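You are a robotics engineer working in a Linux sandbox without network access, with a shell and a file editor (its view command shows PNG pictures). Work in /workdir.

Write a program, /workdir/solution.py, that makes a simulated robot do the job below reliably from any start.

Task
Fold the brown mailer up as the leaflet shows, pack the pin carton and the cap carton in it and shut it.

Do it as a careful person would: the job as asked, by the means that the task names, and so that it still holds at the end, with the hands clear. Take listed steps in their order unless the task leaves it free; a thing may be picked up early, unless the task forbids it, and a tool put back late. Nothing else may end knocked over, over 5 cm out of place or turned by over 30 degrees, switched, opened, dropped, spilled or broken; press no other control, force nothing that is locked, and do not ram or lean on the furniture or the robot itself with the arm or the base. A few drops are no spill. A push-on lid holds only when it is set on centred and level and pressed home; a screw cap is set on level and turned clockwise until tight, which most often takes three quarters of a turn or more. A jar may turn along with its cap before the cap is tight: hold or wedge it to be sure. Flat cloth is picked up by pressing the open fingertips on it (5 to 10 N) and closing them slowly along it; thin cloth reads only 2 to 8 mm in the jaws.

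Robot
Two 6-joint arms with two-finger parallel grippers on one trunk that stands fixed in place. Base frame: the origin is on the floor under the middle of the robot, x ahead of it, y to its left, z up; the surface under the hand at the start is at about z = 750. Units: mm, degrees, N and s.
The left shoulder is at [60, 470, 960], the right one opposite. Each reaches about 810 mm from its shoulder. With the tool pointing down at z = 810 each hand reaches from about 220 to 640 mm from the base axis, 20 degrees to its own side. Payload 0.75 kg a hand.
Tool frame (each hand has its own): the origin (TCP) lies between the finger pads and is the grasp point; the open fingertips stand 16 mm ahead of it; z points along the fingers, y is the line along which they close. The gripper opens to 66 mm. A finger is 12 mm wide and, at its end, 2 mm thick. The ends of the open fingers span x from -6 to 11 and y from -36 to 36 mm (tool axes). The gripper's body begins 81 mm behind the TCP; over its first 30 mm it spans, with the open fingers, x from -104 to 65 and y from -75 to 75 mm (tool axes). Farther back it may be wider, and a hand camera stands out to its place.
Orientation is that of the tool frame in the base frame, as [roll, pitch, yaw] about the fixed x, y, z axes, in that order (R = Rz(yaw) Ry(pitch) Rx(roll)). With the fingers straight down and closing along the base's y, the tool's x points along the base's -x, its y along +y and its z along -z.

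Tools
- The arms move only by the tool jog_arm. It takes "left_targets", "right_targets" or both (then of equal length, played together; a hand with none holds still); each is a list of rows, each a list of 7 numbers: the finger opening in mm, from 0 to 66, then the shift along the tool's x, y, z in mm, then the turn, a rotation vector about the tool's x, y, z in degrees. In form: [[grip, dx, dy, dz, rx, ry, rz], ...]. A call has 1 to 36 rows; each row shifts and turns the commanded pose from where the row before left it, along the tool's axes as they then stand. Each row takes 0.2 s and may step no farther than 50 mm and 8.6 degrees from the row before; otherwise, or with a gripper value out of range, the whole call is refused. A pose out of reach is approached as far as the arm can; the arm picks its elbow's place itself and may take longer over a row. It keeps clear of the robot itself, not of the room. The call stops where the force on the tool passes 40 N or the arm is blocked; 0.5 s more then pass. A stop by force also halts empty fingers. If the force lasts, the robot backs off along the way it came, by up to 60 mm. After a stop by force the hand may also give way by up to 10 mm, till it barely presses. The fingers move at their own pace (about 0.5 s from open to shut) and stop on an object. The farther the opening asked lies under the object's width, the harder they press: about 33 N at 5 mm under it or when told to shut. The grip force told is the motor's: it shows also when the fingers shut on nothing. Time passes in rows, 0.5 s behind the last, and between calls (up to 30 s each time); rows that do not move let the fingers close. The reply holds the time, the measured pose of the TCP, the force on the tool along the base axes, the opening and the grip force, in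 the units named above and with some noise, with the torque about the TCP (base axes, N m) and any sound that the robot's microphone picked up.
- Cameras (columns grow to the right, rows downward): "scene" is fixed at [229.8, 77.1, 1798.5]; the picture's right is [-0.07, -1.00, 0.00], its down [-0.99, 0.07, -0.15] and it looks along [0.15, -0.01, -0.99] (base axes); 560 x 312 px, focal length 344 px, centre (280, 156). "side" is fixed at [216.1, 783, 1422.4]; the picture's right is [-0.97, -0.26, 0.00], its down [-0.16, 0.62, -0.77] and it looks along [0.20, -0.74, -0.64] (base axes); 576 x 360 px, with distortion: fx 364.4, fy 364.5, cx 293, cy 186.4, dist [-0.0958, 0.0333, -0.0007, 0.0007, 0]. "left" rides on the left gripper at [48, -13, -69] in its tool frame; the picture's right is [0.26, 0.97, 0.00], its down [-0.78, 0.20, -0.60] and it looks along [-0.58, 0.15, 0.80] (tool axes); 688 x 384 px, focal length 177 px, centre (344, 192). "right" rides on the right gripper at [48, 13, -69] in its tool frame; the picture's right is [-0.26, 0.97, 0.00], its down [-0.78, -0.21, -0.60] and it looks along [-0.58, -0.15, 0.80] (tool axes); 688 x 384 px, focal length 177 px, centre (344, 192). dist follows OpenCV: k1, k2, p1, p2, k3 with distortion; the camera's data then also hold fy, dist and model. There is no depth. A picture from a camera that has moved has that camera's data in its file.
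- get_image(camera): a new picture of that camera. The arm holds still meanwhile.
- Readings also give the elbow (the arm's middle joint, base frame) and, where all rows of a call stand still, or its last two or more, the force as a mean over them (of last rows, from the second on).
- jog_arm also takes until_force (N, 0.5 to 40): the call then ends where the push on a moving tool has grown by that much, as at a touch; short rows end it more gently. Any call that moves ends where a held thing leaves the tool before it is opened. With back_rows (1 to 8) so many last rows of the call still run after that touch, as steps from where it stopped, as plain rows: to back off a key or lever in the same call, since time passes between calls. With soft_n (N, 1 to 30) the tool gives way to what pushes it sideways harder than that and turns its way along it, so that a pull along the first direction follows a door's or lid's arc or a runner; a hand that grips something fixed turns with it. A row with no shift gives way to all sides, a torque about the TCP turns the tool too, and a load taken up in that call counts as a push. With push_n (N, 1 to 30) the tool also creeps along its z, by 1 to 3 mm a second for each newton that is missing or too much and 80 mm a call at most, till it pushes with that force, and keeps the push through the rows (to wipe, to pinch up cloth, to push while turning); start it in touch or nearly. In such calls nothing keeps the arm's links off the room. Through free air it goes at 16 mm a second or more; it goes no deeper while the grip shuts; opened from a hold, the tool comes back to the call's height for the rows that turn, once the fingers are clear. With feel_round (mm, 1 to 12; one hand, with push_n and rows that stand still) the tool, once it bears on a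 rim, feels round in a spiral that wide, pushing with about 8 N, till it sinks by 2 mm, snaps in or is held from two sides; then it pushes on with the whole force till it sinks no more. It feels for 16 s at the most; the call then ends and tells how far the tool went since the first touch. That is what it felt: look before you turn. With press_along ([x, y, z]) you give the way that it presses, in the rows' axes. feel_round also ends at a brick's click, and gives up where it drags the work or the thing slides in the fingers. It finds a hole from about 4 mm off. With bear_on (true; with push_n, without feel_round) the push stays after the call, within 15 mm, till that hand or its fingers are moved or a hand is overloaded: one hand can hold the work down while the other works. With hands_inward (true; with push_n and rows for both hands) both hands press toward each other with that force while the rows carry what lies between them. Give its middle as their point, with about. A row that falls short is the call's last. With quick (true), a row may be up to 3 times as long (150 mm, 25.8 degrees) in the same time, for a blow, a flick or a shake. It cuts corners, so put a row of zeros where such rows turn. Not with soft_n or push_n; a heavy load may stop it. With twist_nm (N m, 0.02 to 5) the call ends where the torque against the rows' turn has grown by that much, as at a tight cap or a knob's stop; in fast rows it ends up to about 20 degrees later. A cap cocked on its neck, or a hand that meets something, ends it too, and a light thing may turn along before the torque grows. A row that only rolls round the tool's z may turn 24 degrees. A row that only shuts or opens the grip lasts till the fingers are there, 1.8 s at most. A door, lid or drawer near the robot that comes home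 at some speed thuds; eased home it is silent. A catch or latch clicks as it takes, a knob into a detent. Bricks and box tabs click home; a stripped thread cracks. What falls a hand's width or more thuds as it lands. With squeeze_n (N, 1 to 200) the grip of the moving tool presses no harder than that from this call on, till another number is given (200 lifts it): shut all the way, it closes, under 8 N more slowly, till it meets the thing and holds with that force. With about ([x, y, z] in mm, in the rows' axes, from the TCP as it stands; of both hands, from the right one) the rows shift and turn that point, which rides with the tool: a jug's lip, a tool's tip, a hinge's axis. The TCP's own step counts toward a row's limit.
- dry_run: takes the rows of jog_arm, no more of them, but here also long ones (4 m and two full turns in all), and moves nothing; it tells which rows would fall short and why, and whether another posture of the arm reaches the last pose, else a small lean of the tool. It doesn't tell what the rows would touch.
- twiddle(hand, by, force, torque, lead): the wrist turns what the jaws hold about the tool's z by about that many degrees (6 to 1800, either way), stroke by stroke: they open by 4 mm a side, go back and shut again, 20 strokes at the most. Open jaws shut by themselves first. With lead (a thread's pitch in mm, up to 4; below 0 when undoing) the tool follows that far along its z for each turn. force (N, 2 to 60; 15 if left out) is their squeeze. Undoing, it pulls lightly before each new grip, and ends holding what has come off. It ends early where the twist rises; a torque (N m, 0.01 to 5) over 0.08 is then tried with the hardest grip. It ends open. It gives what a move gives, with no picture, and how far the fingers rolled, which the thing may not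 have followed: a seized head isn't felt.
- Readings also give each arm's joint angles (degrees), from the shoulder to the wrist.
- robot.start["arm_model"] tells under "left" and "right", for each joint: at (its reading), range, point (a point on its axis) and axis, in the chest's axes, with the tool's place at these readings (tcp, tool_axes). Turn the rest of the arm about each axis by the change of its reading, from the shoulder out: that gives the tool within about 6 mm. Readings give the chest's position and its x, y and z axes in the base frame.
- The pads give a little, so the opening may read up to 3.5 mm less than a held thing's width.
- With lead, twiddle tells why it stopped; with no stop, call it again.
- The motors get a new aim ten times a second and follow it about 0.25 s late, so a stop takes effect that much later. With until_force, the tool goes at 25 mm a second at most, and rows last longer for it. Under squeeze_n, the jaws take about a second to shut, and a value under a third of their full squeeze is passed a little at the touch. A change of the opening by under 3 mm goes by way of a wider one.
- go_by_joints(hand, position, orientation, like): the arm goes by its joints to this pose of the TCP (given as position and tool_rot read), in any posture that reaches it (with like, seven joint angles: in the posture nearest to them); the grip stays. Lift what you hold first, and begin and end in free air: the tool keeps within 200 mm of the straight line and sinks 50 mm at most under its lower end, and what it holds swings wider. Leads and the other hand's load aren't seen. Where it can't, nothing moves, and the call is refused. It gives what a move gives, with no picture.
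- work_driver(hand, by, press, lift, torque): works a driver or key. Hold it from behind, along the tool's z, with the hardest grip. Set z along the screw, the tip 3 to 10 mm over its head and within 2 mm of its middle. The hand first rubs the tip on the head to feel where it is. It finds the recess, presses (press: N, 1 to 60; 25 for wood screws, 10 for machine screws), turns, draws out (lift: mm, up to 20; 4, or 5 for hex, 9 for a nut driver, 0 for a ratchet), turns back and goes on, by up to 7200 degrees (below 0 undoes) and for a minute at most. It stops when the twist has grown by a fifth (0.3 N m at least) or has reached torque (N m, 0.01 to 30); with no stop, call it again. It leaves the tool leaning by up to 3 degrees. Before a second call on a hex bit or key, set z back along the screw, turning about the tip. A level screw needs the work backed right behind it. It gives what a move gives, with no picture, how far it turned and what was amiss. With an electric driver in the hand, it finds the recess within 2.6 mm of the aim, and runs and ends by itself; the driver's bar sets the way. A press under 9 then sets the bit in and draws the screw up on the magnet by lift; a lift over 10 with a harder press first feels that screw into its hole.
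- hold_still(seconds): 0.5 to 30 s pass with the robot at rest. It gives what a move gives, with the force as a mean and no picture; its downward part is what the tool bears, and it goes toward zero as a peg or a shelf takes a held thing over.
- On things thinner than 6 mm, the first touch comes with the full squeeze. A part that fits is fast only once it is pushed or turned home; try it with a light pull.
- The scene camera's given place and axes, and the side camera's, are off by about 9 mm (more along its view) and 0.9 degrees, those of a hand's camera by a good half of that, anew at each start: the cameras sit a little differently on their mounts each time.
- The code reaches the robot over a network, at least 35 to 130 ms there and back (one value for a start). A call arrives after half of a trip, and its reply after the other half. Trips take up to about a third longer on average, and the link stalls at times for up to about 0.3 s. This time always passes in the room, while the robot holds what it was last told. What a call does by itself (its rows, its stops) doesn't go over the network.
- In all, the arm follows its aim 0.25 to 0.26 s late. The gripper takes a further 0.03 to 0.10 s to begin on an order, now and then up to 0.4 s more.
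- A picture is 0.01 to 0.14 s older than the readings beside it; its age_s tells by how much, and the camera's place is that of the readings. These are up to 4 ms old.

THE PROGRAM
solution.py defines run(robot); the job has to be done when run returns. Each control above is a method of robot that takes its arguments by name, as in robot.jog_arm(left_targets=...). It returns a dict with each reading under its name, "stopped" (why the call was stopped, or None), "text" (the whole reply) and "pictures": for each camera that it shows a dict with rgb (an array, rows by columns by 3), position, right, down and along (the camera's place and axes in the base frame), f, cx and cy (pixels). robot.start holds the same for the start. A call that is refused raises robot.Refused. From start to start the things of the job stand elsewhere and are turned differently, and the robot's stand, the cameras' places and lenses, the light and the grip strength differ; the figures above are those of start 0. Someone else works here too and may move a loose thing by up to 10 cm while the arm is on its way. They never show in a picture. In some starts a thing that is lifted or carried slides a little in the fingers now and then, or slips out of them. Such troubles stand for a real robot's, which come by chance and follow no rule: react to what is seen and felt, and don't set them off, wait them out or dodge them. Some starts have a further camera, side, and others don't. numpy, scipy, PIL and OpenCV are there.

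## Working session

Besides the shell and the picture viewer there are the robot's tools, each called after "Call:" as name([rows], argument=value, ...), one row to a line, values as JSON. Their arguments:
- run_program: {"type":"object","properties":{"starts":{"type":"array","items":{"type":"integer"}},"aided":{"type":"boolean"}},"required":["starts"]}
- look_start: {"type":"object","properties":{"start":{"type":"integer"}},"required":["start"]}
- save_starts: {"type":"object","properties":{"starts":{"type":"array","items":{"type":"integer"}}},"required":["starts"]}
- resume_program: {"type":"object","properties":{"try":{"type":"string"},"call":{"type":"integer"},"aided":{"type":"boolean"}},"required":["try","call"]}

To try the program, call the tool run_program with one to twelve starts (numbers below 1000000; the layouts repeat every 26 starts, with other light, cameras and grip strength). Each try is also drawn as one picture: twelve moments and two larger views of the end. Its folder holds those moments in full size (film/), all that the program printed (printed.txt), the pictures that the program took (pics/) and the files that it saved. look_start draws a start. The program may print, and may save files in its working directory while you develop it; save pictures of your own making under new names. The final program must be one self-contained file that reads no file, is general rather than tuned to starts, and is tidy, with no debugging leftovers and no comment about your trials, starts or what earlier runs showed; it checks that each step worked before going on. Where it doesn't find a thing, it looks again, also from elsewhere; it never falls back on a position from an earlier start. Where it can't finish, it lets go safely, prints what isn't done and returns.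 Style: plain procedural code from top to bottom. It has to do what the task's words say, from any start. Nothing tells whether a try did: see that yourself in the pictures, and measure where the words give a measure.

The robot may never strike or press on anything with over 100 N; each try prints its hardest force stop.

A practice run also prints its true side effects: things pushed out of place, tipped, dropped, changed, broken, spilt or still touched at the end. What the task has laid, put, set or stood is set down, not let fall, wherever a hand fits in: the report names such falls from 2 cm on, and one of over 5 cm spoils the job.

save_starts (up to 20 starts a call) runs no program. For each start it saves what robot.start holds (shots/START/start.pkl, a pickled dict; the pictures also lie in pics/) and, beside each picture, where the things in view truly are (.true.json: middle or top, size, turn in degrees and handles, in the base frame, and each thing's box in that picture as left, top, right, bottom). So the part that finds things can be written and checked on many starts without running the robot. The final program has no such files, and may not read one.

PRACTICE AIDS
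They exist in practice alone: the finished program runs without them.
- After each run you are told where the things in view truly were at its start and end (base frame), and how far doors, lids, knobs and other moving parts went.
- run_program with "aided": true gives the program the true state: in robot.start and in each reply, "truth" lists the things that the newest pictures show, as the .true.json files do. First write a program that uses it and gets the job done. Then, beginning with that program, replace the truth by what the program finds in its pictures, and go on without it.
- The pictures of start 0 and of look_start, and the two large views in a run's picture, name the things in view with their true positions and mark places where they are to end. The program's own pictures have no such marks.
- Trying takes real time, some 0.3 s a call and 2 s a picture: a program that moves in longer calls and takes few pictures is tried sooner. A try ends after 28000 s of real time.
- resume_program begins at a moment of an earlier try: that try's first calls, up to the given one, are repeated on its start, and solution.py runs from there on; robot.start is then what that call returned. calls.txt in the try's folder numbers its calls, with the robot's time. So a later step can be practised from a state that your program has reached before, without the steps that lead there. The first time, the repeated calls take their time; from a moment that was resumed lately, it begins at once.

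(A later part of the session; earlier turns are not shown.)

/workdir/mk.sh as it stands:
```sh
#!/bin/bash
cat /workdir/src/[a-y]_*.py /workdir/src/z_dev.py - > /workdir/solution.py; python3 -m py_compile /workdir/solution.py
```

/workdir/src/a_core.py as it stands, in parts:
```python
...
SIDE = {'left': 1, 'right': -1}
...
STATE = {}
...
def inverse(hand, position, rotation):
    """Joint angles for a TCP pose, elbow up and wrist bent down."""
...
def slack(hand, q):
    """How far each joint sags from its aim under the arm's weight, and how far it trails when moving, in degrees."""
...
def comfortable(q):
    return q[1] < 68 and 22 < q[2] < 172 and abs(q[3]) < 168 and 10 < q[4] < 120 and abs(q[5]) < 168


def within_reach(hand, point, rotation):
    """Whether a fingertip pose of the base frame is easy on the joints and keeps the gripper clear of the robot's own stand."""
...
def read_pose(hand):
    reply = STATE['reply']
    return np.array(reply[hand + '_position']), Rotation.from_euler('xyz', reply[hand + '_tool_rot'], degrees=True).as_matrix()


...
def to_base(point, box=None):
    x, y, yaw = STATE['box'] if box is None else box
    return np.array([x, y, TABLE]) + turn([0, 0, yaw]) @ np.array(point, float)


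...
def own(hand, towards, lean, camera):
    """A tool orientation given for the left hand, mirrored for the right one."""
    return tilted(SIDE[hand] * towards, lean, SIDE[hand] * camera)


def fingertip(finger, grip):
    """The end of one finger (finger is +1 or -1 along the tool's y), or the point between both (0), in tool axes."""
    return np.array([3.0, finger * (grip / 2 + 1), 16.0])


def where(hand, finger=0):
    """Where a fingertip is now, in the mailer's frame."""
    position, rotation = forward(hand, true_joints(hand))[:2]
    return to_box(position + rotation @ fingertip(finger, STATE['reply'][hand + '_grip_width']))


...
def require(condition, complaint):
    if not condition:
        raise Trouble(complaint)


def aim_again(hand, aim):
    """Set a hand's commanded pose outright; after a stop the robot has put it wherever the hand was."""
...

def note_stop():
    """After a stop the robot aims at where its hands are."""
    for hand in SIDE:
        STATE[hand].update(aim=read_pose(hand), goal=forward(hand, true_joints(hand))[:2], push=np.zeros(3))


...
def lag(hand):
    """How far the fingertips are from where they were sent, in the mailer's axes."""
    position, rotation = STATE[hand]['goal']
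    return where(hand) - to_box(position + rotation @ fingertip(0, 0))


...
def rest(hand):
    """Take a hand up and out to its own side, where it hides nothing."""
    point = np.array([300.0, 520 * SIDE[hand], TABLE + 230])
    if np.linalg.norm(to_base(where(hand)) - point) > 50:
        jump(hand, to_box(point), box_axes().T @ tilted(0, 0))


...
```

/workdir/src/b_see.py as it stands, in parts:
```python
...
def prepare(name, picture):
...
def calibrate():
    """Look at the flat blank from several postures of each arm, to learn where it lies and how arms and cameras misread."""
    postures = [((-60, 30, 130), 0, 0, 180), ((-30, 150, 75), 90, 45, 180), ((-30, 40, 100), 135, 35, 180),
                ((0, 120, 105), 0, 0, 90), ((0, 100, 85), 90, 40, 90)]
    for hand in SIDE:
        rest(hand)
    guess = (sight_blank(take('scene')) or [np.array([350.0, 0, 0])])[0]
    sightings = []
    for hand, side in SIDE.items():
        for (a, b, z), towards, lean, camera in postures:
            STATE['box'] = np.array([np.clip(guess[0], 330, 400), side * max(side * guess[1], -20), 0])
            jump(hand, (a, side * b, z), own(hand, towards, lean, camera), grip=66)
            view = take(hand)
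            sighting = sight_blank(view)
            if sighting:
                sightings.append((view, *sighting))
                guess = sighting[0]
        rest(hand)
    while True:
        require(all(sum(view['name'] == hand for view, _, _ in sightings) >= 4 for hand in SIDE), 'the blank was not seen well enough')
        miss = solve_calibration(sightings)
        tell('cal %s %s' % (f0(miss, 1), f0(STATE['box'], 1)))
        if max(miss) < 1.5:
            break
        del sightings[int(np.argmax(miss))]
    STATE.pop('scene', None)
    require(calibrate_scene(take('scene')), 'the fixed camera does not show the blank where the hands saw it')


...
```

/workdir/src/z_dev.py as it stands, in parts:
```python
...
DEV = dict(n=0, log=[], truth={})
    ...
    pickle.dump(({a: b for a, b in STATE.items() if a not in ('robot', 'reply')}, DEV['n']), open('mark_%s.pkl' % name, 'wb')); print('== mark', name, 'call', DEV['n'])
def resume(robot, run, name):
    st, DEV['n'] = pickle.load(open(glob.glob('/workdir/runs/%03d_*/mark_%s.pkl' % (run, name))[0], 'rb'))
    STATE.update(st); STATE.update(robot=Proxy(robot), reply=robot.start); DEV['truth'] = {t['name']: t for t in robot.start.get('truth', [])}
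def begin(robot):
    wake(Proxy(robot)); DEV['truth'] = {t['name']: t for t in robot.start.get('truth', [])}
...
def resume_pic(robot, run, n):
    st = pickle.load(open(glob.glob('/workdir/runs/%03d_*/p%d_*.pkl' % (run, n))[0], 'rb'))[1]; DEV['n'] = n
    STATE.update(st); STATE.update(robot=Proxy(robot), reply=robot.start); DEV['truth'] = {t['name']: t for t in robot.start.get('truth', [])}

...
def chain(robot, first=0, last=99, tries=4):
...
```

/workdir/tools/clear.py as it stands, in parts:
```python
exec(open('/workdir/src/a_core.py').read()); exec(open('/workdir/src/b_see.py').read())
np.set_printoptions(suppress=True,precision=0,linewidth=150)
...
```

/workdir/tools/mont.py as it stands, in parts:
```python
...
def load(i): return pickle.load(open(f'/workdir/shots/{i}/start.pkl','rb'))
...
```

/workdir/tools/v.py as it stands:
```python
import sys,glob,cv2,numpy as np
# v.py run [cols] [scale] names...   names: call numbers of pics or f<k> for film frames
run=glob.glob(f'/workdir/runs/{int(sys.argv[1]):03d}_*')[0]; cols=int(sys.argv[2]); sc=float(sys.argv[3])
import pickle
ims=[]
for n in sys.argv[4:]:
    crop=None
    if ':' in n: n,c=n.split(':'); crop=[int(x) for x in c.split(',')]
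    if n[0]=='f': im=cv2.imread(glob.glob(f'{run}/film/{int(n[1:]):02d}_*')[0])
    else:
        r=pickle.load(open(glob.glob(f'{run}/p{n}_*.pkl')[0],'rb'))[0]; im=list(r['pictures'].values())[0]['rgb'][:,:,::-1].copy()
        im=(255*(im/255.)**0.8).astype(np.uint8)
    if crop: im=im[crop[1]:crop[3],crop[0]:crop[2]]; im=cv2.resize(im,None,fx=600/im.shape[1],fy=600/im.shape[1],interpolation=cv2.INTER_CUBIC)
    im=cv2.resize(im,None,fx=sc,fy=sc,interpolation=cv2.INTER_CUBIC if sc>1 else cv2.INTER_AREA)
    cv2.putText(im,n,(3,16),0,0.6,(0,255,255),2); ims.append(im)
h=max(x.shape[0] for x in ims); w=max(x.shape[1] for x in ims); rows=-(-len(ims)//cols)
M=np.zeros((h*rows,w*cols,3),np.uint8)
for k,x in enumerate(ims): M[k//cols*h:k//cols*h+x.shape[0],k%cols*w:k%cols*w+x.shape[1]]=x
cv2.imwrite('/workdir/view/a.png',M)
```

Call:
run_program(starts=[1,10,22,17], aided=true)

```text
start 1: the program ran to its end; ended at 114 s after 46 calls; force stops 0; side effects: none; picture: runs/060_start1/film.png
truly, at the start (base frame, mm): brown mailer middle [306.0, 10.0, 751.0], turned -125.0 degrees; pin carton middle [358.0, 284.0, 758.0], turned 51.0 degrees; brown mailer inside top [309.0, 8.0, 753.0], turned -125.0 degrees; cap carton middle [309.0, -301.0, 759.0], turned -175.0 degrees; brown mailer right lid wing middle [381.0, -163.0, 751.0], turned to 0.0 degrees (shut 90.0, open 0.0); brown mailer right back ear middle [310.0, -124.0, 751.0], turned to 0.0 degrees (shut 90.0, open 0.0); brown mailer lid middle [437.0, -82.0, 751.0], turned to -0.0 degrees (shut 90.0, open 0.0); brown mailer back wall middle [372.0, -37.0, 751.0], turned to -0.0 degrees (shut 90.0, open 0.0); brown mailer tuck flap middle [500.0, -125.0, 751.0], turned to -0.0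 degrees (shut 90.0, open 0.0); brown mailer right outer wall middle [238.0, -87.0, 751.0], turned to -0.0 degrees (shut 90.0, open 0.0); brown mailer right wall top middle [220.0, -114.0, 751.0], turned to -0.0 degrees (shut 90.0, open 0.0); brown mailer left lid wing middle [494.0, -1.0, 751.0], turned to 0.0 degrees (shut 90.0, open 0.0); brown mailer right inner wall middle [201.0, -140.0, 751.0], turned to -0.0 degrees (shut 90.0, open 0.0); brown mailer left back ear middle [433.0, 52.0, 751.0], turned to 0.0 degrees (shut 90.0, open 0.0); brown mailer right front ear middle [179.0, -33.0, 751.0], turned to -0.0 degrees (shut 90.0, open 0.0); brown mailer front wall middle [240.0, 56.0, 751.0], turned to 0.0 degrees (shut 90.0, open 0.0)
truly, at the end (base frame, mm): brown mailer middle [306.0, 10.0, 751.0], turned -125.0 degrees; pin carton middle [359.0, 284.0, 758.0], turned 51.0 degrees; brown mailer inside top [309.0, 8.0, 753.0], turned -125.0 degrees; cap carton middle [309.0, -301.0, 759.0], turned -175.0 degrees; green plug middle [295.0, -555.0, 757.0], turned -90.0 degrees; red plug middle [367.0, -555.0, 757.0], turned -90.0 degrees; white plug middle [331.0, -633.0, 757.0], turned -90.0 degrees; black plug middle [439.0, -553.0, 757.0], turned -90.0 degrees; blue plug middle [403.0, -635.0, 757.0], turned -90.0 degrees; yellow plug middle [475.0, -635.0, 757.0], turned -90.0 degrees; brown mailer right lid wing middle [381.0, -163.0, 751.0], turned to 0.0 degrees (shut 90.0, open 0.0); brown mailer left inner wall middle [410.0, 160.0, 751.0], turned to -0.0 degrees (shut 90.0, open 0.0); brown mailer left front ear middle [302.0, 143.0, 751.0], turned to -0.0 degrees (shut 90.0, open 0.0)
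truly, parts that move: brown mailer right lid wing turns from 90 (shut) to 0 (open) degrees: 0 at the start, 0 to 0 on the way, 0 at the end; brown mailer right back ear turns from 90 (shut) to 0 (open) degrees: 0 at the start, 0 to 0 on the way, 0 at the end; brown mailer lid turns from 90 (shut) to 0 (open) degrees: -0 at the start, -0 to -0 on the way, -0 at the end; brown mailer back wall turns from 90 (shut) to 0 (open) degrees: -0 at the start, -0 to -0 on the way, -0 at the end; brown mailer tuck flap turns from 90 (shut) to 0 (open) degrees: -0 at the start, -0 to -0 on the way, -0 at the end; brown mailer right outer wall turns from 90 (shut) to 0 (open) degrees: -0 at the start, -0 to -0 on the way, -0 at the end; brown mailer right wall top turns from 90 (shut) to 0 (open) degrees: -0 at the start, -0 to -0 on the way, -0 at the end; brown mailer left lid wing turns from 90 (shut) to 0 (open) degrees: 0 at the start, 0 to 0 on the way, 0 at the end
25 cal (0.5 0.6 0.6 0.5 0.6 0.6 0.6 0.6 0.6 0.5) (307.3 8.4 -35.0) [-2 1 1 y0] 
== mark s0 call 26
27 LOC s (307.3 8.3 -35.0) sh1.00 {} [-2 1 1 y0] 
28 seek (356 279 54) 0.69 [-2 1 1 y0] 
30 sight (4 3 -3) 0.76 [-2 1 1 y0] 
32 sight (0 -1 0) 0.76 [-2 1 1 y0] 
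!! move the pin carton aside: a finger came down on the pin carton
33  [-2 1 1 y0] 
37 LOC s (307.3 8.3 -35.0) sh1.00 {} [-2 1 1 y0] 
38 seek (356 279 54) 0.69 [-2 1 1 y0] 
40 sight (4 2 -3) 0.76 [-2 1 1 y0] 
42 sight (0 0 0) 0.76 [-2 1 1 y0] 
!! move the pin carton aside: a finger came down on the pin carton
43  [-2 1 1 y0] 
GAVE UP 1 move the pin carton aside
SUMMARY step 1 t 114.3 real 146 ['1:a finger came down on the pin carton', '1:a finger came down on the pin carton'] [-2 1 1 y0]

start 10: the program ran to its end; ended at 35 s after 18 calls; force stops 0; side effects: none; picture: runs/060_start10/film.png
truly, at the start (base frame, mm): brown mailer middle [361.0, 147.0, 751.0], turned -116.0 degrees; pin carton middle [364.0, 397.0, 758.0], turned 87.0 degrees; brown mailer inside top [365.0, 146.0, 753.0], turned -116.0 degrees; cap carton middle [528.0, -188.0, 759.0], turned -79.0 degrees; blue plug middle [403.0, -535.0, 757.0], turned -90.0 degrees; white plug middle [331.0, -533.0, 757.0], turned -90.0 degrees; yellow plug middle [475.0, -535.0, 757.0], turned -90.0 degrees; red plug middle [367.0, -455.0, 757.0], turned -90.0 degrees; black plug middle [439.0, -453.0, 757.0], turned -90.0 degrees; green plug middle [295.0, -455.0, 757.0], turned -90.0 degrees; brown mailer left front ear middle [337.0, 279.0, 751.0], turned to -0.0 degrees (shut 90.0, open 0.0); brown mailer left wall top middle [428.0, 283.0, 751.0], turned to -0.0 degrees (shut 90.0, open 0.0); brown mailer left inner wall middle [442.0, 312.0, 751.0], turned to -0.0 degrees (shut 90.0, open 0.0); brown mailer left outer wall middle [413.0, 253.0, 751.0], turned to -0.0 degrees (shut 90.0, open 0.0); brown mailer front wall middle [289.0, 183.0, 751.0], turned to 0.0 degrees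 (shut 90.0, open 0.0); brown mailer left back ear middle [480.0, 209.0, 751.0], turned to 0.0 degrees (shut 90.0, open 0.0)
truly, at the end (base frame, mm): brown mailer middle [361.0, 147.0, 751.0], turned -116.0 degrees; pin carton middle [364.0, 397.0, 758.0], turned 87.0 degrees; brown mailer inside top [365.0, 146.0, 753.0], turned -116.0 degrees; cap carton middle [528.0, -188.0, 759.0], turned -79.0 degrees; white plug middle [331.0, -533.0, 757.0], turned -90.0 degrees; green plug middle [295.0, -455.0, 757.0], turned -90.0 degrees; red plug middle [367.0, -455.0, 757.0], turned -90.0 degrees; blue plug middle [403.0, -535.0, 757.0], turned -90.0 degrees; black plug middle [439.0, -453.0, 757.0], turned -90.0 degrees; yellow plug middle [475.0, -535.0, 757.0], turned -90.0 degrees; brown mailer left front ear middle [337.0, 279.0, 751.0], turned to -0.0 degrees (shut 90.0, open 0.0); brown mailer left inner wall middle [442.0, 312.0, 751.0], turned to -0.0 degrees (shut 90.0, open 0.0); brown mailer left wall top middle [428.0, 283.0, 751.0], turned to -0.0 degrees (shut 90.0, open 0.0); brown mailer left outer wall middle [413.0, 253.0, 751.0], turned to -0.0 degrees (shut 90.0, open 0.0); brown mailer front wall middle [289.0, 183.0, 751.0], turned to 0.0 degrees (shut 90.0, open 0.0); brown mailer left back ear middle [480.0, 209.0, 751.0], turned to 0.0 degrees (shut 90.0, open 0.0)
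truly, parts that move: brown mailer left front ear turns from 90 (shut) to 0 (open) degrees: -0 at the start, -0 to -0 on the way, -0 at the end; brown mailer left wall top turns from 90 (shut) to 0 (open) degrees: -0 at the start, -0 to -0 on the way, -0 at the end; brown mailer left inner wall turns from 90 (shut) to 0 (open) degrees: -0 at the start, -0 to -0 on the way, -0 at the end; brown mailer left outer wall turns from 90 (shut) to 0 (open) degrees: -0 at the start, -0 to -0 on the way, -0 at the end; brown mailer front wall turns from 90 (shut) to 0 (open) degrees: 0 at the start, 0 to 0 on the way, 0 at the end; brown mailer left back ear turns from 90 (shut) to 0 (open) degrees: 0 at the start, 0 to 0 on the way, 0 at the end; brown mailer right front ear turns from 90 (shut) to 0 (open) degrees: -0 at the start, -0 to -0 on the way, -0 at the end; brown mailer back wall turns from 90 (shut) to 0 (open) degrees: -0 at the start, -0 to -0 on the way, -0 at the end
!! find the blank: the left hand cannot reach there
7  [-5 7 1 y-26] 
!! find the blank: the left hand cannot reach there
15  [-5 7 1 y-26] 
GAVE UP 0 find the blank
SUMMARY step 0 t 35.4 real 47 ['0:the left hand cannot reach there', '0:the left hand cannot reach there'] [-5 7 1 y-26]

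start 22: the program ran to its end; ended at 94 s after 40 calls; force stops 0; side effects: none; picture: runs/060_start22/film.png
truly, at the start (base frame, mm): brown mailer middle [370.0, -129.0, 751.0], turned -109.0 degrees; pin carton middle [535.0, 178.0, 758.0], turned 156.0 degrees; brown mailer inside top [374.0, -130.0, 753.0], turned -109.0 degrees; cap carton middle [441.0, -466.0, 759.0], turned -136.0 degrees; brown mailer right back ear middle [410.0, -256.0, 751.0], turned to 0.0 degrees (shut 90.0, open 0.0); brown mailer right inner wall middle [310.0, -301.0, 751.0], turned to -0.0 degrees (shut 90.0, open 0.0); brown mailer right lid wing middle [490.0, -274.0, 751.0], turned to 0.0 degrees (shut 90.0, open 0.0); brown mailer left front ear middle [330.0, -1.0, 751.0], turned to -0.0 degrees (shut 90.0, open 0.0); brown mailer right wall top middle [321.0, -271.0, 751.0], turned to -0.0 degrees (shut 90.0, open 0.0); brown mailer right outer wall middle [332.0, -240.0, 751.0], turned to -0.0 degrees (shut 90.0, open 0.0); brown mailer front wall middle [294.0, -102.0, 751.0], turned to 0.0 degrees (shut 90.0, open 0.0); brown mailer left outer wall middle [409.0, -17.0, 751.0], turned to -0.0 degrees (shut 90.0, open 0.0); brown mailer left wall top middle [420.0, 14.0, 751.0], turned to -0.0 degrees (shut 90.0, open 0.0); brown mailer left inner wall middle [430.0, 44.0, 751.0], turned to -0.0 degrees (shut 90.0, open 0.0); brown mailer lid middle [522.0, -181.0, 751.0], turned to -0.0 degrees (shut 90.0, open 0.0); brown mailer back wall middle [447.0, -155.0, 751.0], turned to -0.0 degrees (shut 90.0, open 0.0)
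truly, at the end (base frame, mm): brown mailer middle [370.0, -129.0, 751.0], turned -109.0 degrees; pin carton middle [535.0, 178.0, 758.0], turned 156.0 degrees; brown mailer inside top [374.0, -130.0, 753.0], turned -109.0 degrees; cap carton middle [441.0, -466.0, 759.0], turned -136.0 degrees; green plug middle [345.0, -655.0, 757.0], turned -90.0 degrees; red plug middle [417.0, -655.0, 757.0], turned -90.0 degrees; brown mailer right inner wall middle [310.0, -301.0, 751.0], turned to -0.0 degrees (shut 90.0, open 0.0); white plug middle [381.0, -733.0, 757.0], turned -90.0 degrees; black plug middle [489.0, -653.0, 757.0], turned -90.0 degrees; brown mailer right wall top middle [321.0, -271.0, 751.0], turned to -0.0 degrees (shut 90.0, open 0.0); blue plug middle [453.0, -735.0, 757.0], turned -90.0 degrees; brown mailer right outer wall middle [332.0, -240.0, 751.0], turned to -0.0 degrees (shut 90.0, open 0.0); brown mailer right back ear middle [410.0, -256.0, 751.0], turned to 0.0 degrees (shut 90.0, open 0.0); yellow plug middle [525.0, -735.0, 757.0], turned -90.0 degrees; brown mailer right lid wing middle [490.0, -274.0, 751.0], turned to 0.0 degrees (shut 90.0, open 0.0); brown mailer right front ear middle [260.0, -204.0, 751.0], turned to -0.0 degrees (shut 90.0, open 0.0)
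truly, parts that move: brown mailer right back ear turns from 90 (shut) to 0 (open) degrees: 0 at the start, 0 to 0 on the way, 0 at the end; brown mailer right inner wall turns from 90 (shut) to 0 (open) degrees: -0 at the start, -0 to -0 on the way, -0 at the end; brown mailer right lid wing turns from 90 (shut) to 0 (open) degrees: 0 at the start, 0 to 0 on the way, 0 at the end; brown mailer left front ear turns from 90 (shut) to 0 (open) degrees: -0 at the start, -0 to -0 on the way, -0 at the end; brown mailer right wall top turns from 90 (shut) to 0 (open) degrees: -0 at the start, -0 to -0 on the way, -0 at the end; brown mailer right outer wall turns from 90 (shut) to 0 (open) degrees: -0 at the start, -0 to -0 on the way, -0 at the end; brown mailer front wall turns from 90 (shut) to 0 (open) degrees: 0 at the start, 0 to 0 on the way, 0 at the end; brown mailer left outer wall turns from 90 (shut) to 0 (open) degrees: -0 at the start, -0 to -0 on the way, -0 at the end
!! find the blank: the right hand cannot reach there
18  [-12 -1 1 y-19] 
!! find the blank: the right hand cannot reach there
37  [-16 -1 1 y-19] 
GAVE UP 0 find the blank
SUMMARY step 0 t 93.8 real 119 ['0:the right hand cannot reach there', '0:the right hand cannot reach there'] [-16 -1 1 y-19]

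start 17: the program ran to its end; ended at 99 s after 44 calls; force stops 0; side effects: none; picture: runs/060_start17/film.png
truly, at the start (base frame, mm): brown mailer middle [386.0, 21.0, 751.0], turned -124.0 degrees; pin carton middle [605.0, 187.0, 758.0], turned -85.0 degrees; brown mailer inside top [390.0, 19.0, 753.0], turned -124.0 degrees; cap carton middle [337.0, -223.0, 759.0], turned -166.0 degrees; brown mailer left front ear middle [380.0, 155.0, 751.0], turned to -0.0 degrees (shut 90.0, open 0.0); brown mailer left outer wall middle [452.0, 119.0, 751.0], turned to -0.0 degrees (shut 90.0, open 0.0); brown mailer left wall top middle [470.0, 147.0, 751.0], turned to -0.0 degrees (shut 90.0, open 0.0); brown mailer left inner wall middle [488.0, 173.0, 751.0], turned to -0.0 degrees (shut 90.0, open 0.0); brown mailer front wall middle [319.0, 66.0, 751.0], turned to 0.0 degrees (shut 90.0, open 0.0); brown mailer left back ear middle [512.0, 66.0, 751.0], turned to 0.0 degrees (shut 90.0, open 0.0); brown mailer right wall top middle [303.0, -104.0, 751.0], turned to -0.0 degrees (shut 90.0, open 0.0); brown mailer back wall middle [454.0, -24.0, 751.0], turned to -0.0 degrees (shut 90.0, open 0.0); brown mailer right inner wall middle [285.0, -131.0, 751.0], turned to -0.0 degrees (shut 90.0, open 0.0); brown mailer right outer wall middle [321.0, -77.0, 751.0], turned to -0.0 degrees (shut 90.0, open 0.0); brown mailer right back ear middle [393.0, -112.0, 751.0], turned to 0.0 degrees (shut 90.0, open 0.0); brown mailer right front ear middle [261.0, -24.0, 751.0], turned to -0.0 degrees (shut 90.0, open 0.0)
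truly, at the end (base frame, mm): brown mailer middle [386.0, 21.0, 751.0], turned -124.0 degrees; pin carton middle [605.0, 187.0, 758.0], turned -85.0 degrees; brown mailer inside top [390.0, 19.0, 753.0], turned -124.0 degrees; cap carton middle [337.0, -223.0, 759.0], turned -166.0 degrees; green plug middle [345.0, -605.0, 757.0], turned -90.0 degrees; red plug middle [417.0, -605.0, 757.0], turned -90.0 degrees; white plug middle [381.0, -683.0, 757.0], turned -90.0 degrees; black plug middle [489.0, -603.0, 757.0], turned -90.0 degrees; blue plug middle [453.0, -685.0, 757.0], turned -90.0 degrees; yellow plug middle [525.0, -685.0, 757.0], turned -90.0 degrees; brown mailer left front ear middle [380.0, 155.0, 751.0], turned to -0.0 degrees (shut 90.0, open 0.0)
truly, parts that move: brown mailer left front ear turns from 90 (shut) to 0 (open) degrees: -0 at the start, -0 to -0 on the way, -0 at the end; brown mailer left outer wall turns from 90 (shut) to 0 (open) degrees: -0 at the start, -0 to -0 on the way, -0 at the end; brown mailer left wall top turns from 90 (shut) to 0 (open) degrees: -0 at the start, -0 to -0 on the way, -0 at the end; brown mailer left inner wall turns from 90 (shut) to 0 (open) degrees: -0 at the start, -0 to -0 on the way, -0 at the end; brown mailer front wall turns from 90 (shut) to 0 (open) degrees: 0 at the start, 0 to 0 on the way, 0 at the end; brown mailer left back ear turns from 90 (shut) to 0 (open) degrees: 0 at the start, 0 to 0 on the way, 0 at the end; brown mailer right wall top turns from 90 (shut) to 0 (open) degrees: -0 at the start, -0 to -0 on the way, -0 at the end; brown mailer back wall turns from 90 (shut) to 0 (open) degrees: -0 at the start, -0 to -0 on the way, -0 at the end
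25 cal (0.5 0.5 0.6 0.5 0.5 0.6 0.6 0.6 0.7) (388.0 16.1 -34.1) [-4 3 1 y0] 
== mark s0 call 26
27 LOC s (388.0 16.0 -34.1) sh1.00 {} [-4 3 1 y0] 
28 seek (605 180 96) 0.68 [-4 3 1 y0] 
30 sight (3 -1 -2) 0.77 [-4 3 1 y0] 
32 sight (0 0 0) 0.76 [-4 3 1 y0] 
!! move the pin carton aside: a finger came down on the pin carton
33  [-4 3 1 y0] 
The left hand could not draw back: the left hand cannot reach there
36 LOC s (388.1 16.0 -34.0) sh1.00 {} [-4 3 1 y0] 
37 seek (605 180 96) 0.68 [-4 3 1 y0] 
39 sight (3 -1 -2) 0.78 [-4 3 1 y0] 
41 sight (0 0 0) 0.77 [-4 3 1 y0] 
!! move the pin carton aside: a finger came down on the pin carton
42  [-4 3 1 y0] 
The left hand could not draw back: the left hand cannot reach there
GAVE UP 1 move the pin carton aside
SUMMARY step 1 t 99.2 real 125 ['1:a finger came down on the pin carton', '1:a finger came down on the pin carton'] [-4 3 1 y0]
```

```bash
cd /workdir; ls runs | tail -5
```

```text
059_start5
060_start1
060_start10
060_start17
060_start22
```

```bash
cd /workdir
python3 - <<'E'
import re
s=open('tools/v.py').read()
s=s.replace("run=glob.glob(f'/workdir/runs/{int(sys.argv[1]):03d}_*')[0];","_r=sys.argv[1].split('.'); run=glob.glob(f'/workdir/runs/{int(_r[0]):03d}_'+('start'+_r[1] if _r[1:] else '*'))[0];")
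open('tools/v.py','w').write(s)
s=open('src/z_dev.py').read()
s=s.replace("def resume(robot, run, name):\n    st, DEV['n'] = pickle.load(open(glob.glob('/workdir/runs/%03d_*/mark_%s.pkl' % (run, name))[0], 'rb'))",
"def rundir(run):\n    r = str(run).split('.'); return glob.glob('/workdir/runs/%03d_' % int(r[0]) + ('start' + r[1] if r[1:] else '*'))[0]\ndef resume(robot, run, name):\n    st, DEV['n'] = pickle.load(open(rundir(run) + '/mark_%s.pkl' % name, 'rb'))")
s=s.replace("glob.glob('/workdir/runs/%03d_*/p%d_*.pkl' % (run, n))[0]","glob.glob(rundir(run) + '/p%d_*.pkl' % n)[0]")
open('src/z_dev.py','w').write(s)
E
cat > tools/lib.py <<'E'
import glob,pickle,sys
exec(''.join(open(f).read() for f in sorted(glob.glob('/workdir/src/[a-z]_*.py'))))
def loadlog(run): return pickle.load(open(rundir(run)+'/log.pkl','rb'))
def loadpic(run,n):
    r,st=pickle.load(open(glob.glob(rundir(run)+'/p%d_*.pkl'%n)[0],'rb')); STATE.clear(); STATE.update(st); name=list(r['pictures'])[0]
    DEV['truth']={t['name']:t for t in r.get('truth',[])}
    return prepare(name,r['pictures'][name])
E
python3 - <<'E'
exec(open('/workdir/tools/lib.py').read())
for run in ('60.1','60.17'):
    loadpic(run,32)
    print(STATE['left']['offsets'],STATE['left']['mount'],STATE['right']['offsets'],STATE['right']['mount'])
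    for n,k,h,r in loadlog(run):
        if 28<n<36:
            STATE.update(h); STATE['reply']=r; print(n,k,r['t'],where('left'),lag('left'),r['left_ft_force'],r['left_joint angles'], r['left_grip_width'])
E
python3 tools/v.py 60.1 2 1 30 32; cat runs/060_start1/calls.txt | head -40
```

```text
[ 0.5  0.4 -0.7 -1.6  0.2  2.2] [-6.6  3.2  2.7 -0.4  0.3  0.3] [ 0.6  0.2 -0.3 -1.5 -0.5 -2.4] [-2.   4.9  2.6 -0.1  0.2 -0.1]
29 jog_arm 76.6 [-113.8  247.4   92.8] [ 1.4 -2.3  7.8] [-2.1, 1.9, 0.0] [41.1, 11.0, 0.0, 118.3, -16.2, 51.7, -73.5] 66.0
31 jog_arm 78.7 [-107.8  249.9   37.7] [ 5.9 -4.6  7.7] [-1.9, 0.3, 0.3] [40.8, 18.7, 0.0, 120.3, -19.2, 41.3, -73.4] 66.0
33 jog_arm 80.7 [-106.4  250.4   18.7] [ 6.7 -3.2 12.7] [-4.8, 2.1, 16.0] [40.7, 21.8, 0.0, 120.3, -20.6, 38.4, -71.5] 66.0
34 jog_arm 83.9 [-106.9  222.5  152.1] [ 1.4 -0.9  6.2] [-0.6, 1.5, 0.0] [45.0, 6.0, 0.0, 111.8, -14.4, 63.0, -76.4] 66.0
35 jog_arm 85.8 [-102.7  261.4  196.6] [ 4.2 -1.2  4.6] [2.6, -1.1, -0.2] [38.7, 2.4, 0.0, 107.2, -13.6, 69.5, -84.7] 66.0
[-0.5  0.2 -0.4 -0.4 -1.1 -0.3] [ 0.8  2.9 -3.6 -0.1  0.1 -0. ] [ 0.7  0.7 -0.6 -3.4  0.4 -1. ] [-4.8  0.8 11.4  0.  -0.1 -0.2]
29 jog_arm 68.9 [ 90.3 257.6 103.8] [ 2.4  0.3 18.8] [-6.3, 2.5, 0.5] [19.8, 51.9, 0.0, 47.9, 22.9, 70.6, 109.3] 65.9
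31 jog_arm 70.9 [ 97.7 257.5  44.9] [ 6.7 -0.8 14.9] [-5.2, 2.1, 0.0] [19.8, 59.1, 0.0, 45.3, 24.1, 67.2, 106.2] 65.9
33 jog_arm 72.9 [ 95.9 257.   16.3] [ 4.9 -1.2 10.3] [-1.8, 0.6, -0.4] [19.8, 61.6, 0.0, 45.8, 24.6, 64.9, 104.8] 65.9
34 jog_arm 76.1 [ 67.9 299.3 148.2] [ 5.   1.  13.2] [5.4, -1.5, 0.4] [15.1, 47.5, 0.0, 47.7, 23.2, 77.1, 105.8] 65.9
35 jog_arm 81.3 [-348.9  368.9  232.6] [6.2 0.6 2.6] [2.5, 0.1, 1.5] [-12.5, -19.6, 0.0, 122.2, 1.0, 77.9, -12.4] 65.9
1 4.0 s jog_arm
2 7.7 s jog_arm
3 7.8 s get_image
4 12.2 s jog_arm
5 12.4 s get_image
6 17.7 s jog_arm
7 17.9 s get_image
8 24.1 s jog_arm
9 24.3 s get_image
10 29.6 s jog_arm
11 29.7 s get_image
12 33.8 s jog_arm
13 33.9 s get_image
14 38.9 s jog_arm
15 43.3 s jog_arm
16 43.4 s get_image
17 48.9 s jog_arm
18 49.0 s get_image
19 55.3 s jog_arm
20 55.4 s get_image
21 60.5 s jog_arm
22 60.6 s get_image
23 64.5 s jog_arm
24 64.7 s get_image
25 69.5 s jog_arm
26 69.8 s get_image
27 70.0 s get_image
28 70.3 s get_image
29 76.6 s jog_arm
30 76.8 s get_image
31 78.7 s jog_arm
32 78.8 s get_image
33 80.7 s jog_arm
34 83.9 s jog_arm
35 85.8 s jog_arm
36 92.0 s jog_arm
37 92.1 s get_image
38 92.4 s get_image
39 99.0 s jog_arm
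40 99.1 s get_image
```

View /workdir/view/a.png

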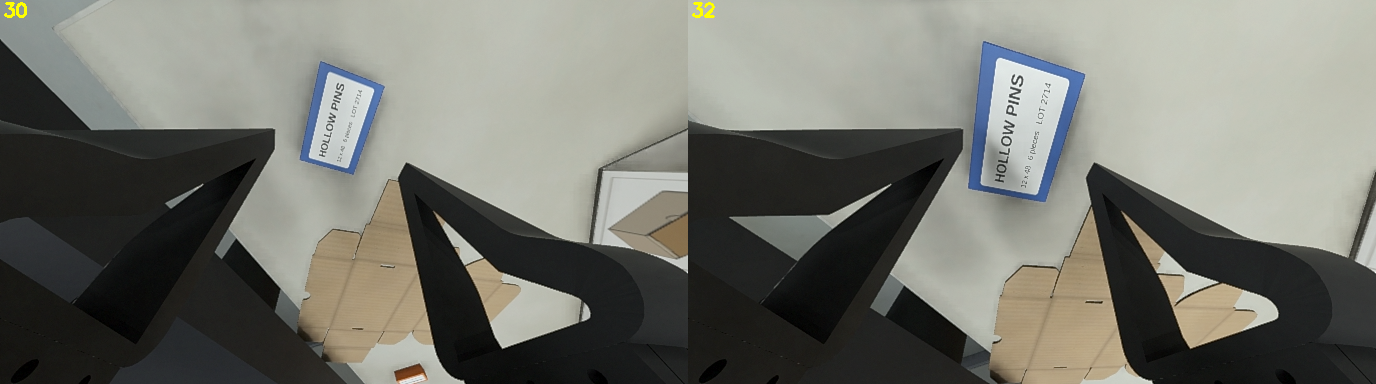

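```bash
cd /workdir && python3 - <<'E'
exec(open('/workdir/tools/lib.py').read())
np.set_printoptions(precision=2)
for run in ('60.1','60.17','60.22'):
    print(run); last={}
    L=loadlog(run)
    for i,(n,k,h,r) in enumerate(L[:-1]):
        STATE['reply']=r
        h2=L[i+1][2]
        for hand in SIDE:
            aim=h2[hand]['aim']
            if hand in last and np.allclose(last[hand],aim[0]): continue
            last[hand]=aim[0]
            qa=inverse(hand,*aim); q=inverse(hand,*read_pose(hand))
            print(n,hand[0],q.round(0),'d',q-qa,'model',slack(hand,q)[0][1:3])
        if n>34: break
E
```

```text
60.1
1 l [ 12. -20. 122.  -1.  77.  12.] d [ 0.37  0.57  0.18 -1.09  0.05  0.32] model [0.43 0.51]
1 r [44. 22. 80. -0. 79. 44.] d [ 0.02 -0.05  0.11 -0.14 -0.21 -0.05] model [1.12 0.5 ]
2 r [-12. -19. 122.   1.  77. -12.] d [-0.38  0.62 -0.27  1.17  0.06 -0.45] model [0.44 0.51]
4 l [-63.  25.  83.   0.  70. -63.] d [ 0.11 -0.49  0.31  0.04  0.41  0.11] model [1.16 0.49]
6 l [-34.  15. 133. -87.  37.  43.] d [-0.3   0.82 -0.58 -0.22  0.68  0.09] model [0.8  0.31]
8 l [-64.  15. 116.  39.  18. -99.] d [ 0.34 -0.19  0.28  0.14  0.06 -0.34] model [0.96 0.45]
10 l [-52.  22.  94.   0.  62.  37.] d [-0.2  -0.49  0.56  0.05 -0.39 -0.33] model [1.08 0.47]
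12 l [-39.  17. 121. -68.  33. 108.] d [-0.34  0.74 -0.47 -0.2   0.58  0.07] model [0.92 0.39]
14 l [ 12. -20. 122.  -1.  77.  13.] d [ 0.49  0.56  0.23 -1.46 -0.2   1.32] model [0.43 0.51]
15 r [65. 32. 72. -1. 74. 65.] d [ 0.08 -0.57  1.17 -0.51 -0.32 -0.11] model [1.26 0.5 ]
17 r [ 34.  15. 132.  86.  36. -42.] d [ 0.03  0.46 -0.82 -1.15  0.48  1.03] model [0.81 0.32]
19 r [ 66.  18. 112. -38.  20.  99.] d [-0.25 -0.48  0.59 -1.21  0.31  0.8 ] model [1.   0.46]
21 r [ 53.  23.  93.  -0.  63. -37.] d [ 0.26 -0.6   0.79 -0.46 -0.36  0.58] model [1.1  0.47]
23 r [  42.   20.  116.   66.   32. -104.] d [ 0.07  0.8  -0.5  -0.18  0.42 -0.12] model [0.97 0.4 ]
25 r [-12. -20. 122.   1.  76. -13.] d [-0.43  0.46  0.13  1.32 -0.75 -1.24] model [0.43 0.51]
29 l [-41.  11. 118.  16.  52.  73.] d [ 0.   -0.52  0.42 -0.8   0.23 -0.03] model [0.83 0.4 ]
31 l [-41.  19. 120.  19.  41.  73.] d [-0.34 -0.19 -0.09 -0.84  0.06  0.38] model [0.89 0.34]
33 l [-41.  22. 120.  21.  38.  72.] d [-0.2  -0.91 -0.24 -1.    0.91  0.69] model [0.91 0.32]
34 l [-45.   6. 112.  14.  63.  76.] d [ 0.23 -0.14  0.32 -0.65  0.02  0.42] model [0.82 0.46]
35 l [-39.   2. 107.  14.  69.  85.] d [ 0.31  0.39 -0.03 -0.81 -0.41  0.71] model [0.79 0.49]
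60.17
1 l [ 12. -20. 122.  -1.  77.  12.] d [ 0.06  0.45 -0.01 -0.97 -0.07  0.08] model [0.43 0.51]
1 r [52. 16. 74.  0. 91. 52.] d [-0.01 -0.04  0.1   0.12 -0.21 -0.  ] model [1.05 0.52]
2 r [-12. -20. 122.   1.  77. -12.] d [-0.08  0.5   0.03  1.09 -0.24  0.07] model [0.43 0.51]
4 l [-57.  31.  73.   0.  74. -57.] d [-0.03 -0.25  0.32  0.21  0.41  0.12] model [1.25 0.5 ]
6 l [-25.  19. 124. -76.  42.  38.] d [-0.35  0.57 -0.52  0.02  0.41 -0.23] model [0.89 0.34]
8 l [-58.  19. 109.  25.  18. -79.] d [ 0.24 -0.42  0.48 -0.62  0.44  0.97] model [1.04 0.46]
10 l [-44.  25.  89.   0.  64.  46.] d [-0.21 -0.43  0.54  0.13 -0.14 -0.18] model [1.14 0.48]
12 l [-31.  22. 112. -61.  40. 106.] d [-0.22  0.92 -0.82  0.53  0.64 -0.54] model [1.01 0.41]
14 l [ 12. -20. 122.  -1.  76.  13.] d [ 0.38  0.48  0.05 -1.32 -0.68  1.59] model [0.43 0.51]
15 r [61. 37. 63. -0. 79. 60.] d [ 0.18 -0.01 -0.04 -0.33  0.5  -0.37] model [1.33 0.51]
17 r [ 33.  21. 121.  78.  38. -33.] d [ 0.2   0.91 -1.07 -1.08  0.72  1.22] model [0.94 0.36]
19 r [ 57.  23. 102. -20.  21.  74.] d [-0.42 -0.46  0.35  0.95  0.56 -1.15] model [1.11 0.48]
21 r [ 50.  31.  78.  -0.  69. -40.] d [ 0.35 -0.47  0.56 -0.08 -0.08  0.39] model [1.23 0.49]
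23 r [ 38.  27. 104.  58.  37. -96.] d [ 0.25  1.01 -0.81 -0.48  0.68  0.64] model [1.11 0.44]
25 r [-12. -20. 122.   1.  77. -13.] d [-0.36  0.32 -0.01  1.3  -0.36 -1.56] model [0.43 0.51]
29 l [ -20.   52.   48.  -23.   71. -109.] d [ 0.11 -0.24  0.56 -0.39  0.38  0.39] model [1.49 0.53]
31 l [ -20.   59.   45.  -24.   67. -106.] d [-0.    1.15 -1.33 -0.53  1.07 -0.22] model [1.53 0.52]
33 l [ -20.   61.   46.  -25.   65. -105.] d [-0.02  1.29 -0.77 -0.52  0.88  0.02] model [1.54 0.51]
34 l [ -15.   47.   48.  -23.   77. -106.] d [ 0.06  0.91 -0.68 -0.36  0.19 -0.25] model [1.46 0.53]
35 l [ 13. -20. 122.  -1.  78.  12.] d [ 0.33  0.55 -0.11 -1.49 -0.4   0.51] model [0.43 0.5 ]
60.22
1 l [ 12. -19. 122.  -2.  77.  13.] d [ 0.63  0.62  0.26 -1.51 -0.08  1.07] model [0.43 0.5 ]
1 r [12.  2. 98. -0. 81. 12.] d [ 0.01 -0.   -0.03 -0.1   0.06  0.02] model [0.81 0.51]
2 r [-12. -19. 122.   0.  77. -12.] d [-0.4   0.59 -0.31  0.27 -0.06 -0.36] model [0.44 0.51]
4 l [-60.  37.  63.  -0.  78. -60.] d [ 0.43 -0.13 -0.15 -0.12  0.38  1.07] model [1.33 0.51]
6 l [-32.  22. 119. -77.  39.  32.] d [-0.17  0.9  -0.67 -0.21  0.83 -0.25] model [0.97 0.36]
8 l [-60.  22. 103.  25.  21. -82.] d [ 0.24 -0.75  0.48 -0.63  0.36  0.54] model [1.1  0.48]
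10 l [-49.  31.  78.  -0.  69.  41.] d [-0.18 -0.67  1.01 -0.15 -0.54 -0.14] model [1.24 0.49]
12 l [-38.  26. 105. -59.  37.  98.] d [-0.12  1.09 -0.51 -0.43  0.59  0.39] model [1.1  0.43]
14 l [ 13. -19. 122.  -2.  76.  14.] d [ 1.28  0.92  0.07 -1.74 -0.62  2.29] model [0.44 0.51]
15 r [ 49.  12. 105.  -1.  62.  50.] d [-0.05 -0.51  1.23 -0.74 -0.36  0.09] model [0.93 0.46]
17 r [ 11.  13. 134.  69.  47. -47.] d [ 0.28 -0.28 -0.62 -0.9  -0.22  0.87] model [0.75 0.29]
19 r [ -8.  -2. 130.  49.  69. -34.] d [-0.19 -0.1   0.41  0.18 -0.02 -0.62] model [0.62 0.4 ]
20 r [-16.  -5. 123.  44.  80. -31.] d [-0.18  0.12  0.27  0.14 -0.03 -0.42] model [0.6  0.44]
21 r [-12. -20. 122.   1.  77. -12.] d [-0.84  0.05  0.46  0.7  -0.3  -0.6 ] model [0.43 0.51]
23 l [-61.  36.  64.  -0.  78. -61.] d [-0.23 -0.97  0.75 -0.05  0.19  0.3 ] model [1.32 0.51]
25 l [-33.  22. 119. -78.  38.  33.] d [-0.46  1.12 -0.51 -0.92  0.52  0.55] model [0.97 0.36]
27 l [-61.  22. 103.  27.  21. -83.] d [-0.15 -0.51  0.49  0.46  0.36 -0.79] model [1.1  0.48]
29 l [-49.  31.  78.  -0.  69.  41.] d [-0.34 -0.68  0.87 -0.23 -0.47  0.03] model [1.24 0.49]
31 l [-39.  26. 106. -60.  36.  98.] d [-0.33  0.8  -0.29 -0.58  0.37  0.39] model [1.09 0.43]
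33 l [ 12. -19. 122.  -2.  76.  13.] d [ 0.65  1.27  0.02 -1.81 -0.82  1.79] model [0.44 0.5 ]
34 r [ 49.  13. 104.  -1.  62.  50.] d [-0.08 -0.42  0.79 -0.91 -0.13  0.34] model [0.93 0.46]
36 r [ 11.  13. 134.  70.  47. -47.] d [ 0.47 -0.19 -0.78 -0.54 -0.08  0.65] model [0.75 0.29]
```

```bash
cd /workdir && python3 - <<'E'
s=open('src/a_core.py').read()
s=s.replace('''def note_stop():''','''def take_aim():
    """Make sure of both hands' commanded poses, from which all rows count."""
    for hand in SIDE:
        require(any(aim_again(hand, STATE[hand]['aim']) for _ in range(3)), 'the %s arm is blocked' % hand)


def note_stop():''')
open('src/a_core.py','w').write(s)
s=open('src/b_see.py').read()
s=s.replace('''    for hand in SIDE:
        rest(hand)
    guess =''','''    take_aim()
    for hand in SIDE:
        rest(hand)
    guess =''')
s=s.replace("side * max(side * guess[1], -20), 0])","side * np.clip(side * guess[1], -20, 45), 0])")
open('src/b_see.py','w').write(s)
E
cat tools/mock.py; cat /tmp/m1.py
python3 - <<'E'
exec(open('/workdir/tools/lib.py').read())
postures = [((-60, 30, 130), 0, 0, 180), ((-30, 150, 75), 90, 45, 180), ((-30, 40, 100), 135, 35, 180),
                ((0, 120, 105), 0, 0, 90), ((0, 100, 85), 90, 40, 90)]
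STATE.update(left=dict(offsets=np.zeros(6)))
for x in (330,400):
  for y in (-20,45):
    STATE['box']=np.array([x,y,0.])
    for p,t,l,c in postures:
        R=own('left',t,l,c); q=inverse('left',to_base(p)-R@fingertip(0,0),R); print(x,y,q.round(0),comfortable(q),within_reach('left',to_base(p),R))
E
```

```text
import sys,glob,traceback
from scipy.spatial import cKDTree
exec(open('/workdir/tools/clear.py').read())
for f in sorted(glob.glob('/workdir/src/[c-y]_*.py')): exec(compile(open(f).read(),f,'exec'))
class Fake:
    Refused=RuntimeError
    def rep(s): return dict(stopped=None,text='',**{h+'_grip_width':max(1.8,STATE[h]['grip']) for h in SIDE},**{h+'_ft_force':[0,0,0] for h in SIDE})
    def __getattr__(s,k): return lambda **kw: s.rep()
def locate(hand=None,unsure=(),here=False):
    if hand and not here: jump(hand, *LOOK(hand), grip=66)
    return 0.1
LOOK=lambda hand:((10, 225 * SIDE[hand], 200), own(hand, 90, 50, 90))
def take(n): return None
def choose(v,c): STATE['angles'].update(c[0])
def opening(h): return {'carton':STATE[h]['grip']+5}.get(STATE[h]['holds'],max(8,STATE[h]['grip']))
def holding(h): return True
def after(name,fn):
    f=globals()[name]
    def g(*a):
        r=f(*a); fn(*a); return r
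    globals()[name]=g
def lock_fix(h): STATE['clicked']=True
after('lock_side_wall',lock_fix)
after('swing_front_wall',lambda: STATE['angles'].update({'front wall':88}))
after('lower_lid',lambda: STATE['angles'].update({'lid':91}))
FOOT=[]
def true_joints(h): return inverse(h,*STATE[h]['goal'])
def tell(*a): pass
pic=mark=tell
BOD={}
def pts(hand,p,R,g):
    g=int(round(g/4)*4)
    if g not in BOD: BOD[g]={k:v[::2] for k,v in body(g).items()}
    B={k:v@R.T+p for k,v in BOD[g].items()}
    P=forward(hand,inverse(hand,p,R))[2]; ball=np.vstack([np.eye(3),-np.eye(3)])*35
    B['arm']=(np.linspace(P[3],P[2],8)[:,None]+ball).reshape(-1,3)
    return {k:(v-[*STATE['box'][:2],TABLE])@box_axes() for k,v in B.items()}
ONLY=None; LIM=8; SKIP=set()
def DEVHOOK(hand,st,finger):
    arm=STATE[hand]; kind='move'
    if finger is None:
        kind='JUMP'; q0=true_joints(hand); S=[(*forward(hand,q0+(st-q0)*t)[:2],arm['grip']) for t in np.linspace(0,1,14)]
    else: S=[s[:3] for s in st][::max(1,len(st)//14)]+[st[-1][:3]]
    o=OTHER[hand]; T=cKDTree(np.vstack(list(pts(o,*STATE[o]['goal'],STATE[o]['grip']).values())))
    poses=panel_poses(STATE['angles']); hit={}; qs=[]
    for i,(p,R,g) in enumerate(S):
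        qs.append(inverse(hand,p,R))
        for k,P in pts(hand,p,R,g).items():
            low=P[P[:,2]<28]; FOOT.append((low@box_axes().T)[:,:2]+STATE['box'][:2])
            def note(n,d,lim):
                key=(k[0] if k[0] in 'tf' else k)+'/'+n
                if d<lim and d<hit.get(key,(99,))[0]: hit[key]=(d,i)
            if k[0] not in'tf' or kind=='JUMP': note('table',P[:,2].min(),LIM)
            W=P@box_axes().T+[*STATE['box'][:2],0]; note('robot',np.hypot(np.maximum(W[:,0]-180,0),np.maximum(W[:,2]-105,0)).min(),32)
            note('OTHER',T.query(P)[0].min(),25)
            for n,ol in OUTLINES.items():
                if poses[n][0][2,2]>.999 and abs(poses[n][1][2])<1 or n in SKIP: continue
                note(n.replace('left ','L').replace('right ','R'),plate_dist((P-poses[n][1])@poses[n][0],ol).min(),LIM if kind=='move' else 20)
    qs=np.array(qs); w=[]
    if qs[:,2].min()<35: w.append('q3=%d'%qs[:,2].min())
    if abs(qs[:,3]).max()>158: w.append('q5=%d'%abs(qs[:,3]).max())
    if qs[:,4].min()<16 or qs[:,4].max()>112: w.append('q6=%d..%d'%(qs[:,4].min(),qs[:,4].max()))
    if abs(qs[:,5]).max()>158: w.append('q7=%d'%abs(qs[:,5]).max())
    fr=[f for f in traceback.extract_stack() if '/src/' in f.filename]
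    if ONLY and kind!=ONLY: hit={k:v for k,v in hit.items() if k.split('/')[1] in('robot','OTHER')}
    if hit or w: print('>'.join('%s:%d'%(f.name,f.lineno) for f in fr[-2:]),hand[0],kind,*w,'; '.join('%s %d@%d'%(k,*v) for k,v in hit.items()))
def setup(box,angles={},**hands):
    STATE.clear(); STATE.update(robot=Fake(),box=np.zeros(3),angles=dict(angles),clicked=False)
    for h in SIDE:
        R=tilted(0,0); g=(to_base((300,520*SIDE[h],230))-R@fingertip(0,0),R)
        STATE[h]=dict(offsets=np.zeros(6),aim=g,goal=g,grip=66.,push=np.zeros(3),holds=None)
    STATE['box']=np.array(box,float)
    for h,(p,R,g) in hands.items():
        R=box_axes()@R; G=(to_base(p)-R@fingertip(0,g),R); STATE[h].update(aim=G,goal=G,grip=g)
    STATE['reply']=STATE['robot'].rep()
exec(sys.stdin.read())
ONLY='JUMP'
import json
print('parking')
def sight_carton(h,near,lift=0): return near
real=DEVHOOK
def DEVHOOK(*a): pass
for s in range(26):
    T={}
    for f in glob.glob(f'shots/{s}/pics/*.true.json'):
        for t in json.load(open(f))['things']: T[t['name']]=t
    m=T['brown mailer']; o='%2d'%s
    for h in SIDE:
        setup((*m['centre'][:2],m['yaw']+90.)); t=T[CARTONS[h][0]]; p=np.array([*t['centre'][:2],t['yaw']%180.])
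        o+=' | %s'%p
        if in_the_way(h,p,3):
            got=[]
            ov=over
            def over(place,height,tilt,grip=None): got.append((place,tilt)); return ov(place,height,tilt,grip)
            try: park(h,p); o+=' %d t%d -> %s'%(got[0][0][2],got[0][1],got[-1][0]); p=got[-1][0].copy()
            except Trouble as e: o+=' '+str(e)
            over=ov
        p[2]=SIDE[h]*((SIDE[h]*p[2]+50)%180-50); o+='' if graspable(h,p,12) else ' REGRASP'
    try:
        setup((*m['centre'][:2],m['yaw']+90.)); drag((max(326,m['centre'][0]-50),0,0),(80,105))
    except Trouble as e: o+=' DRAG '+str(e)
    print(o)
330 -20 [-65.  34.  71.   0.  75. -65.] True True
330 -20 [-38.  17. 130. -88.  34.  40.] True True
330 -20 [-67.  21. 109.  36.  21. -97.] True True
330 -20 [-54.  27.  88.   0.  64.  36.] True True
330 -20 [-43.  21. 115. -66.  31. 101.] True True
330 45 [-62.  23.  90.   0.  67. -62.] True True
330 45 [-27.  13. 138. -84.  39.  46.] True True
330 45 [ -62.   12.  123.   42.   15. -100.] True False
330 45 [-49.  19. 102.   0.  59.  41.] True True
330 45 [-35.  15. 125. -69.  34. 112.] True True
400 -20 [-58.  42.  58.   0.  81. -58.] True True
400 -20 [-31.  24. 117. -75.  39.  31.] True True
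400 -20 [-58.  26. 100.  21.  21. -76.] True True
400 -20 [-48.  35.  74.   0.  71.  42.] True True
400 -20 [-37.  28. 102. -57.  38.  96.] True True
400 45 [-54.  30.  79.   0.  72. -54.] True True
400 45 [-21.  20. 124. -73.  44.  38.] True True
400 45 [-53.  18. 114.  18.  14. -69.] True False
400 45 [-42.  27.  89.   0.  64.  48.] True True
400 45 [-29.  23. 111. -60.  41. 106.] True True
```

```bash
cd /workdir && python3 - <<'E'
s=open('src/f_main.py').read()
s=s.replace('''    for hand in SIDE:
        try:
            rest(hand)
        except Trouble as trouble:
            print('The %s hand could not go to rest: %s' % (hand, trouble))
''','''    try:
        for hand in SIDE:
            rest(hand)
        take_aim()
    except Trouble as trouble:
        print('The hands could not go to rest: %s' % trouble)
''')
open('src/f_main.py','w').write(s)
E
./mk.sh <<'E'
def trial(robot):
    begin(robot); chain(robot,0,99,2)
E
```

```text
(no output)
```

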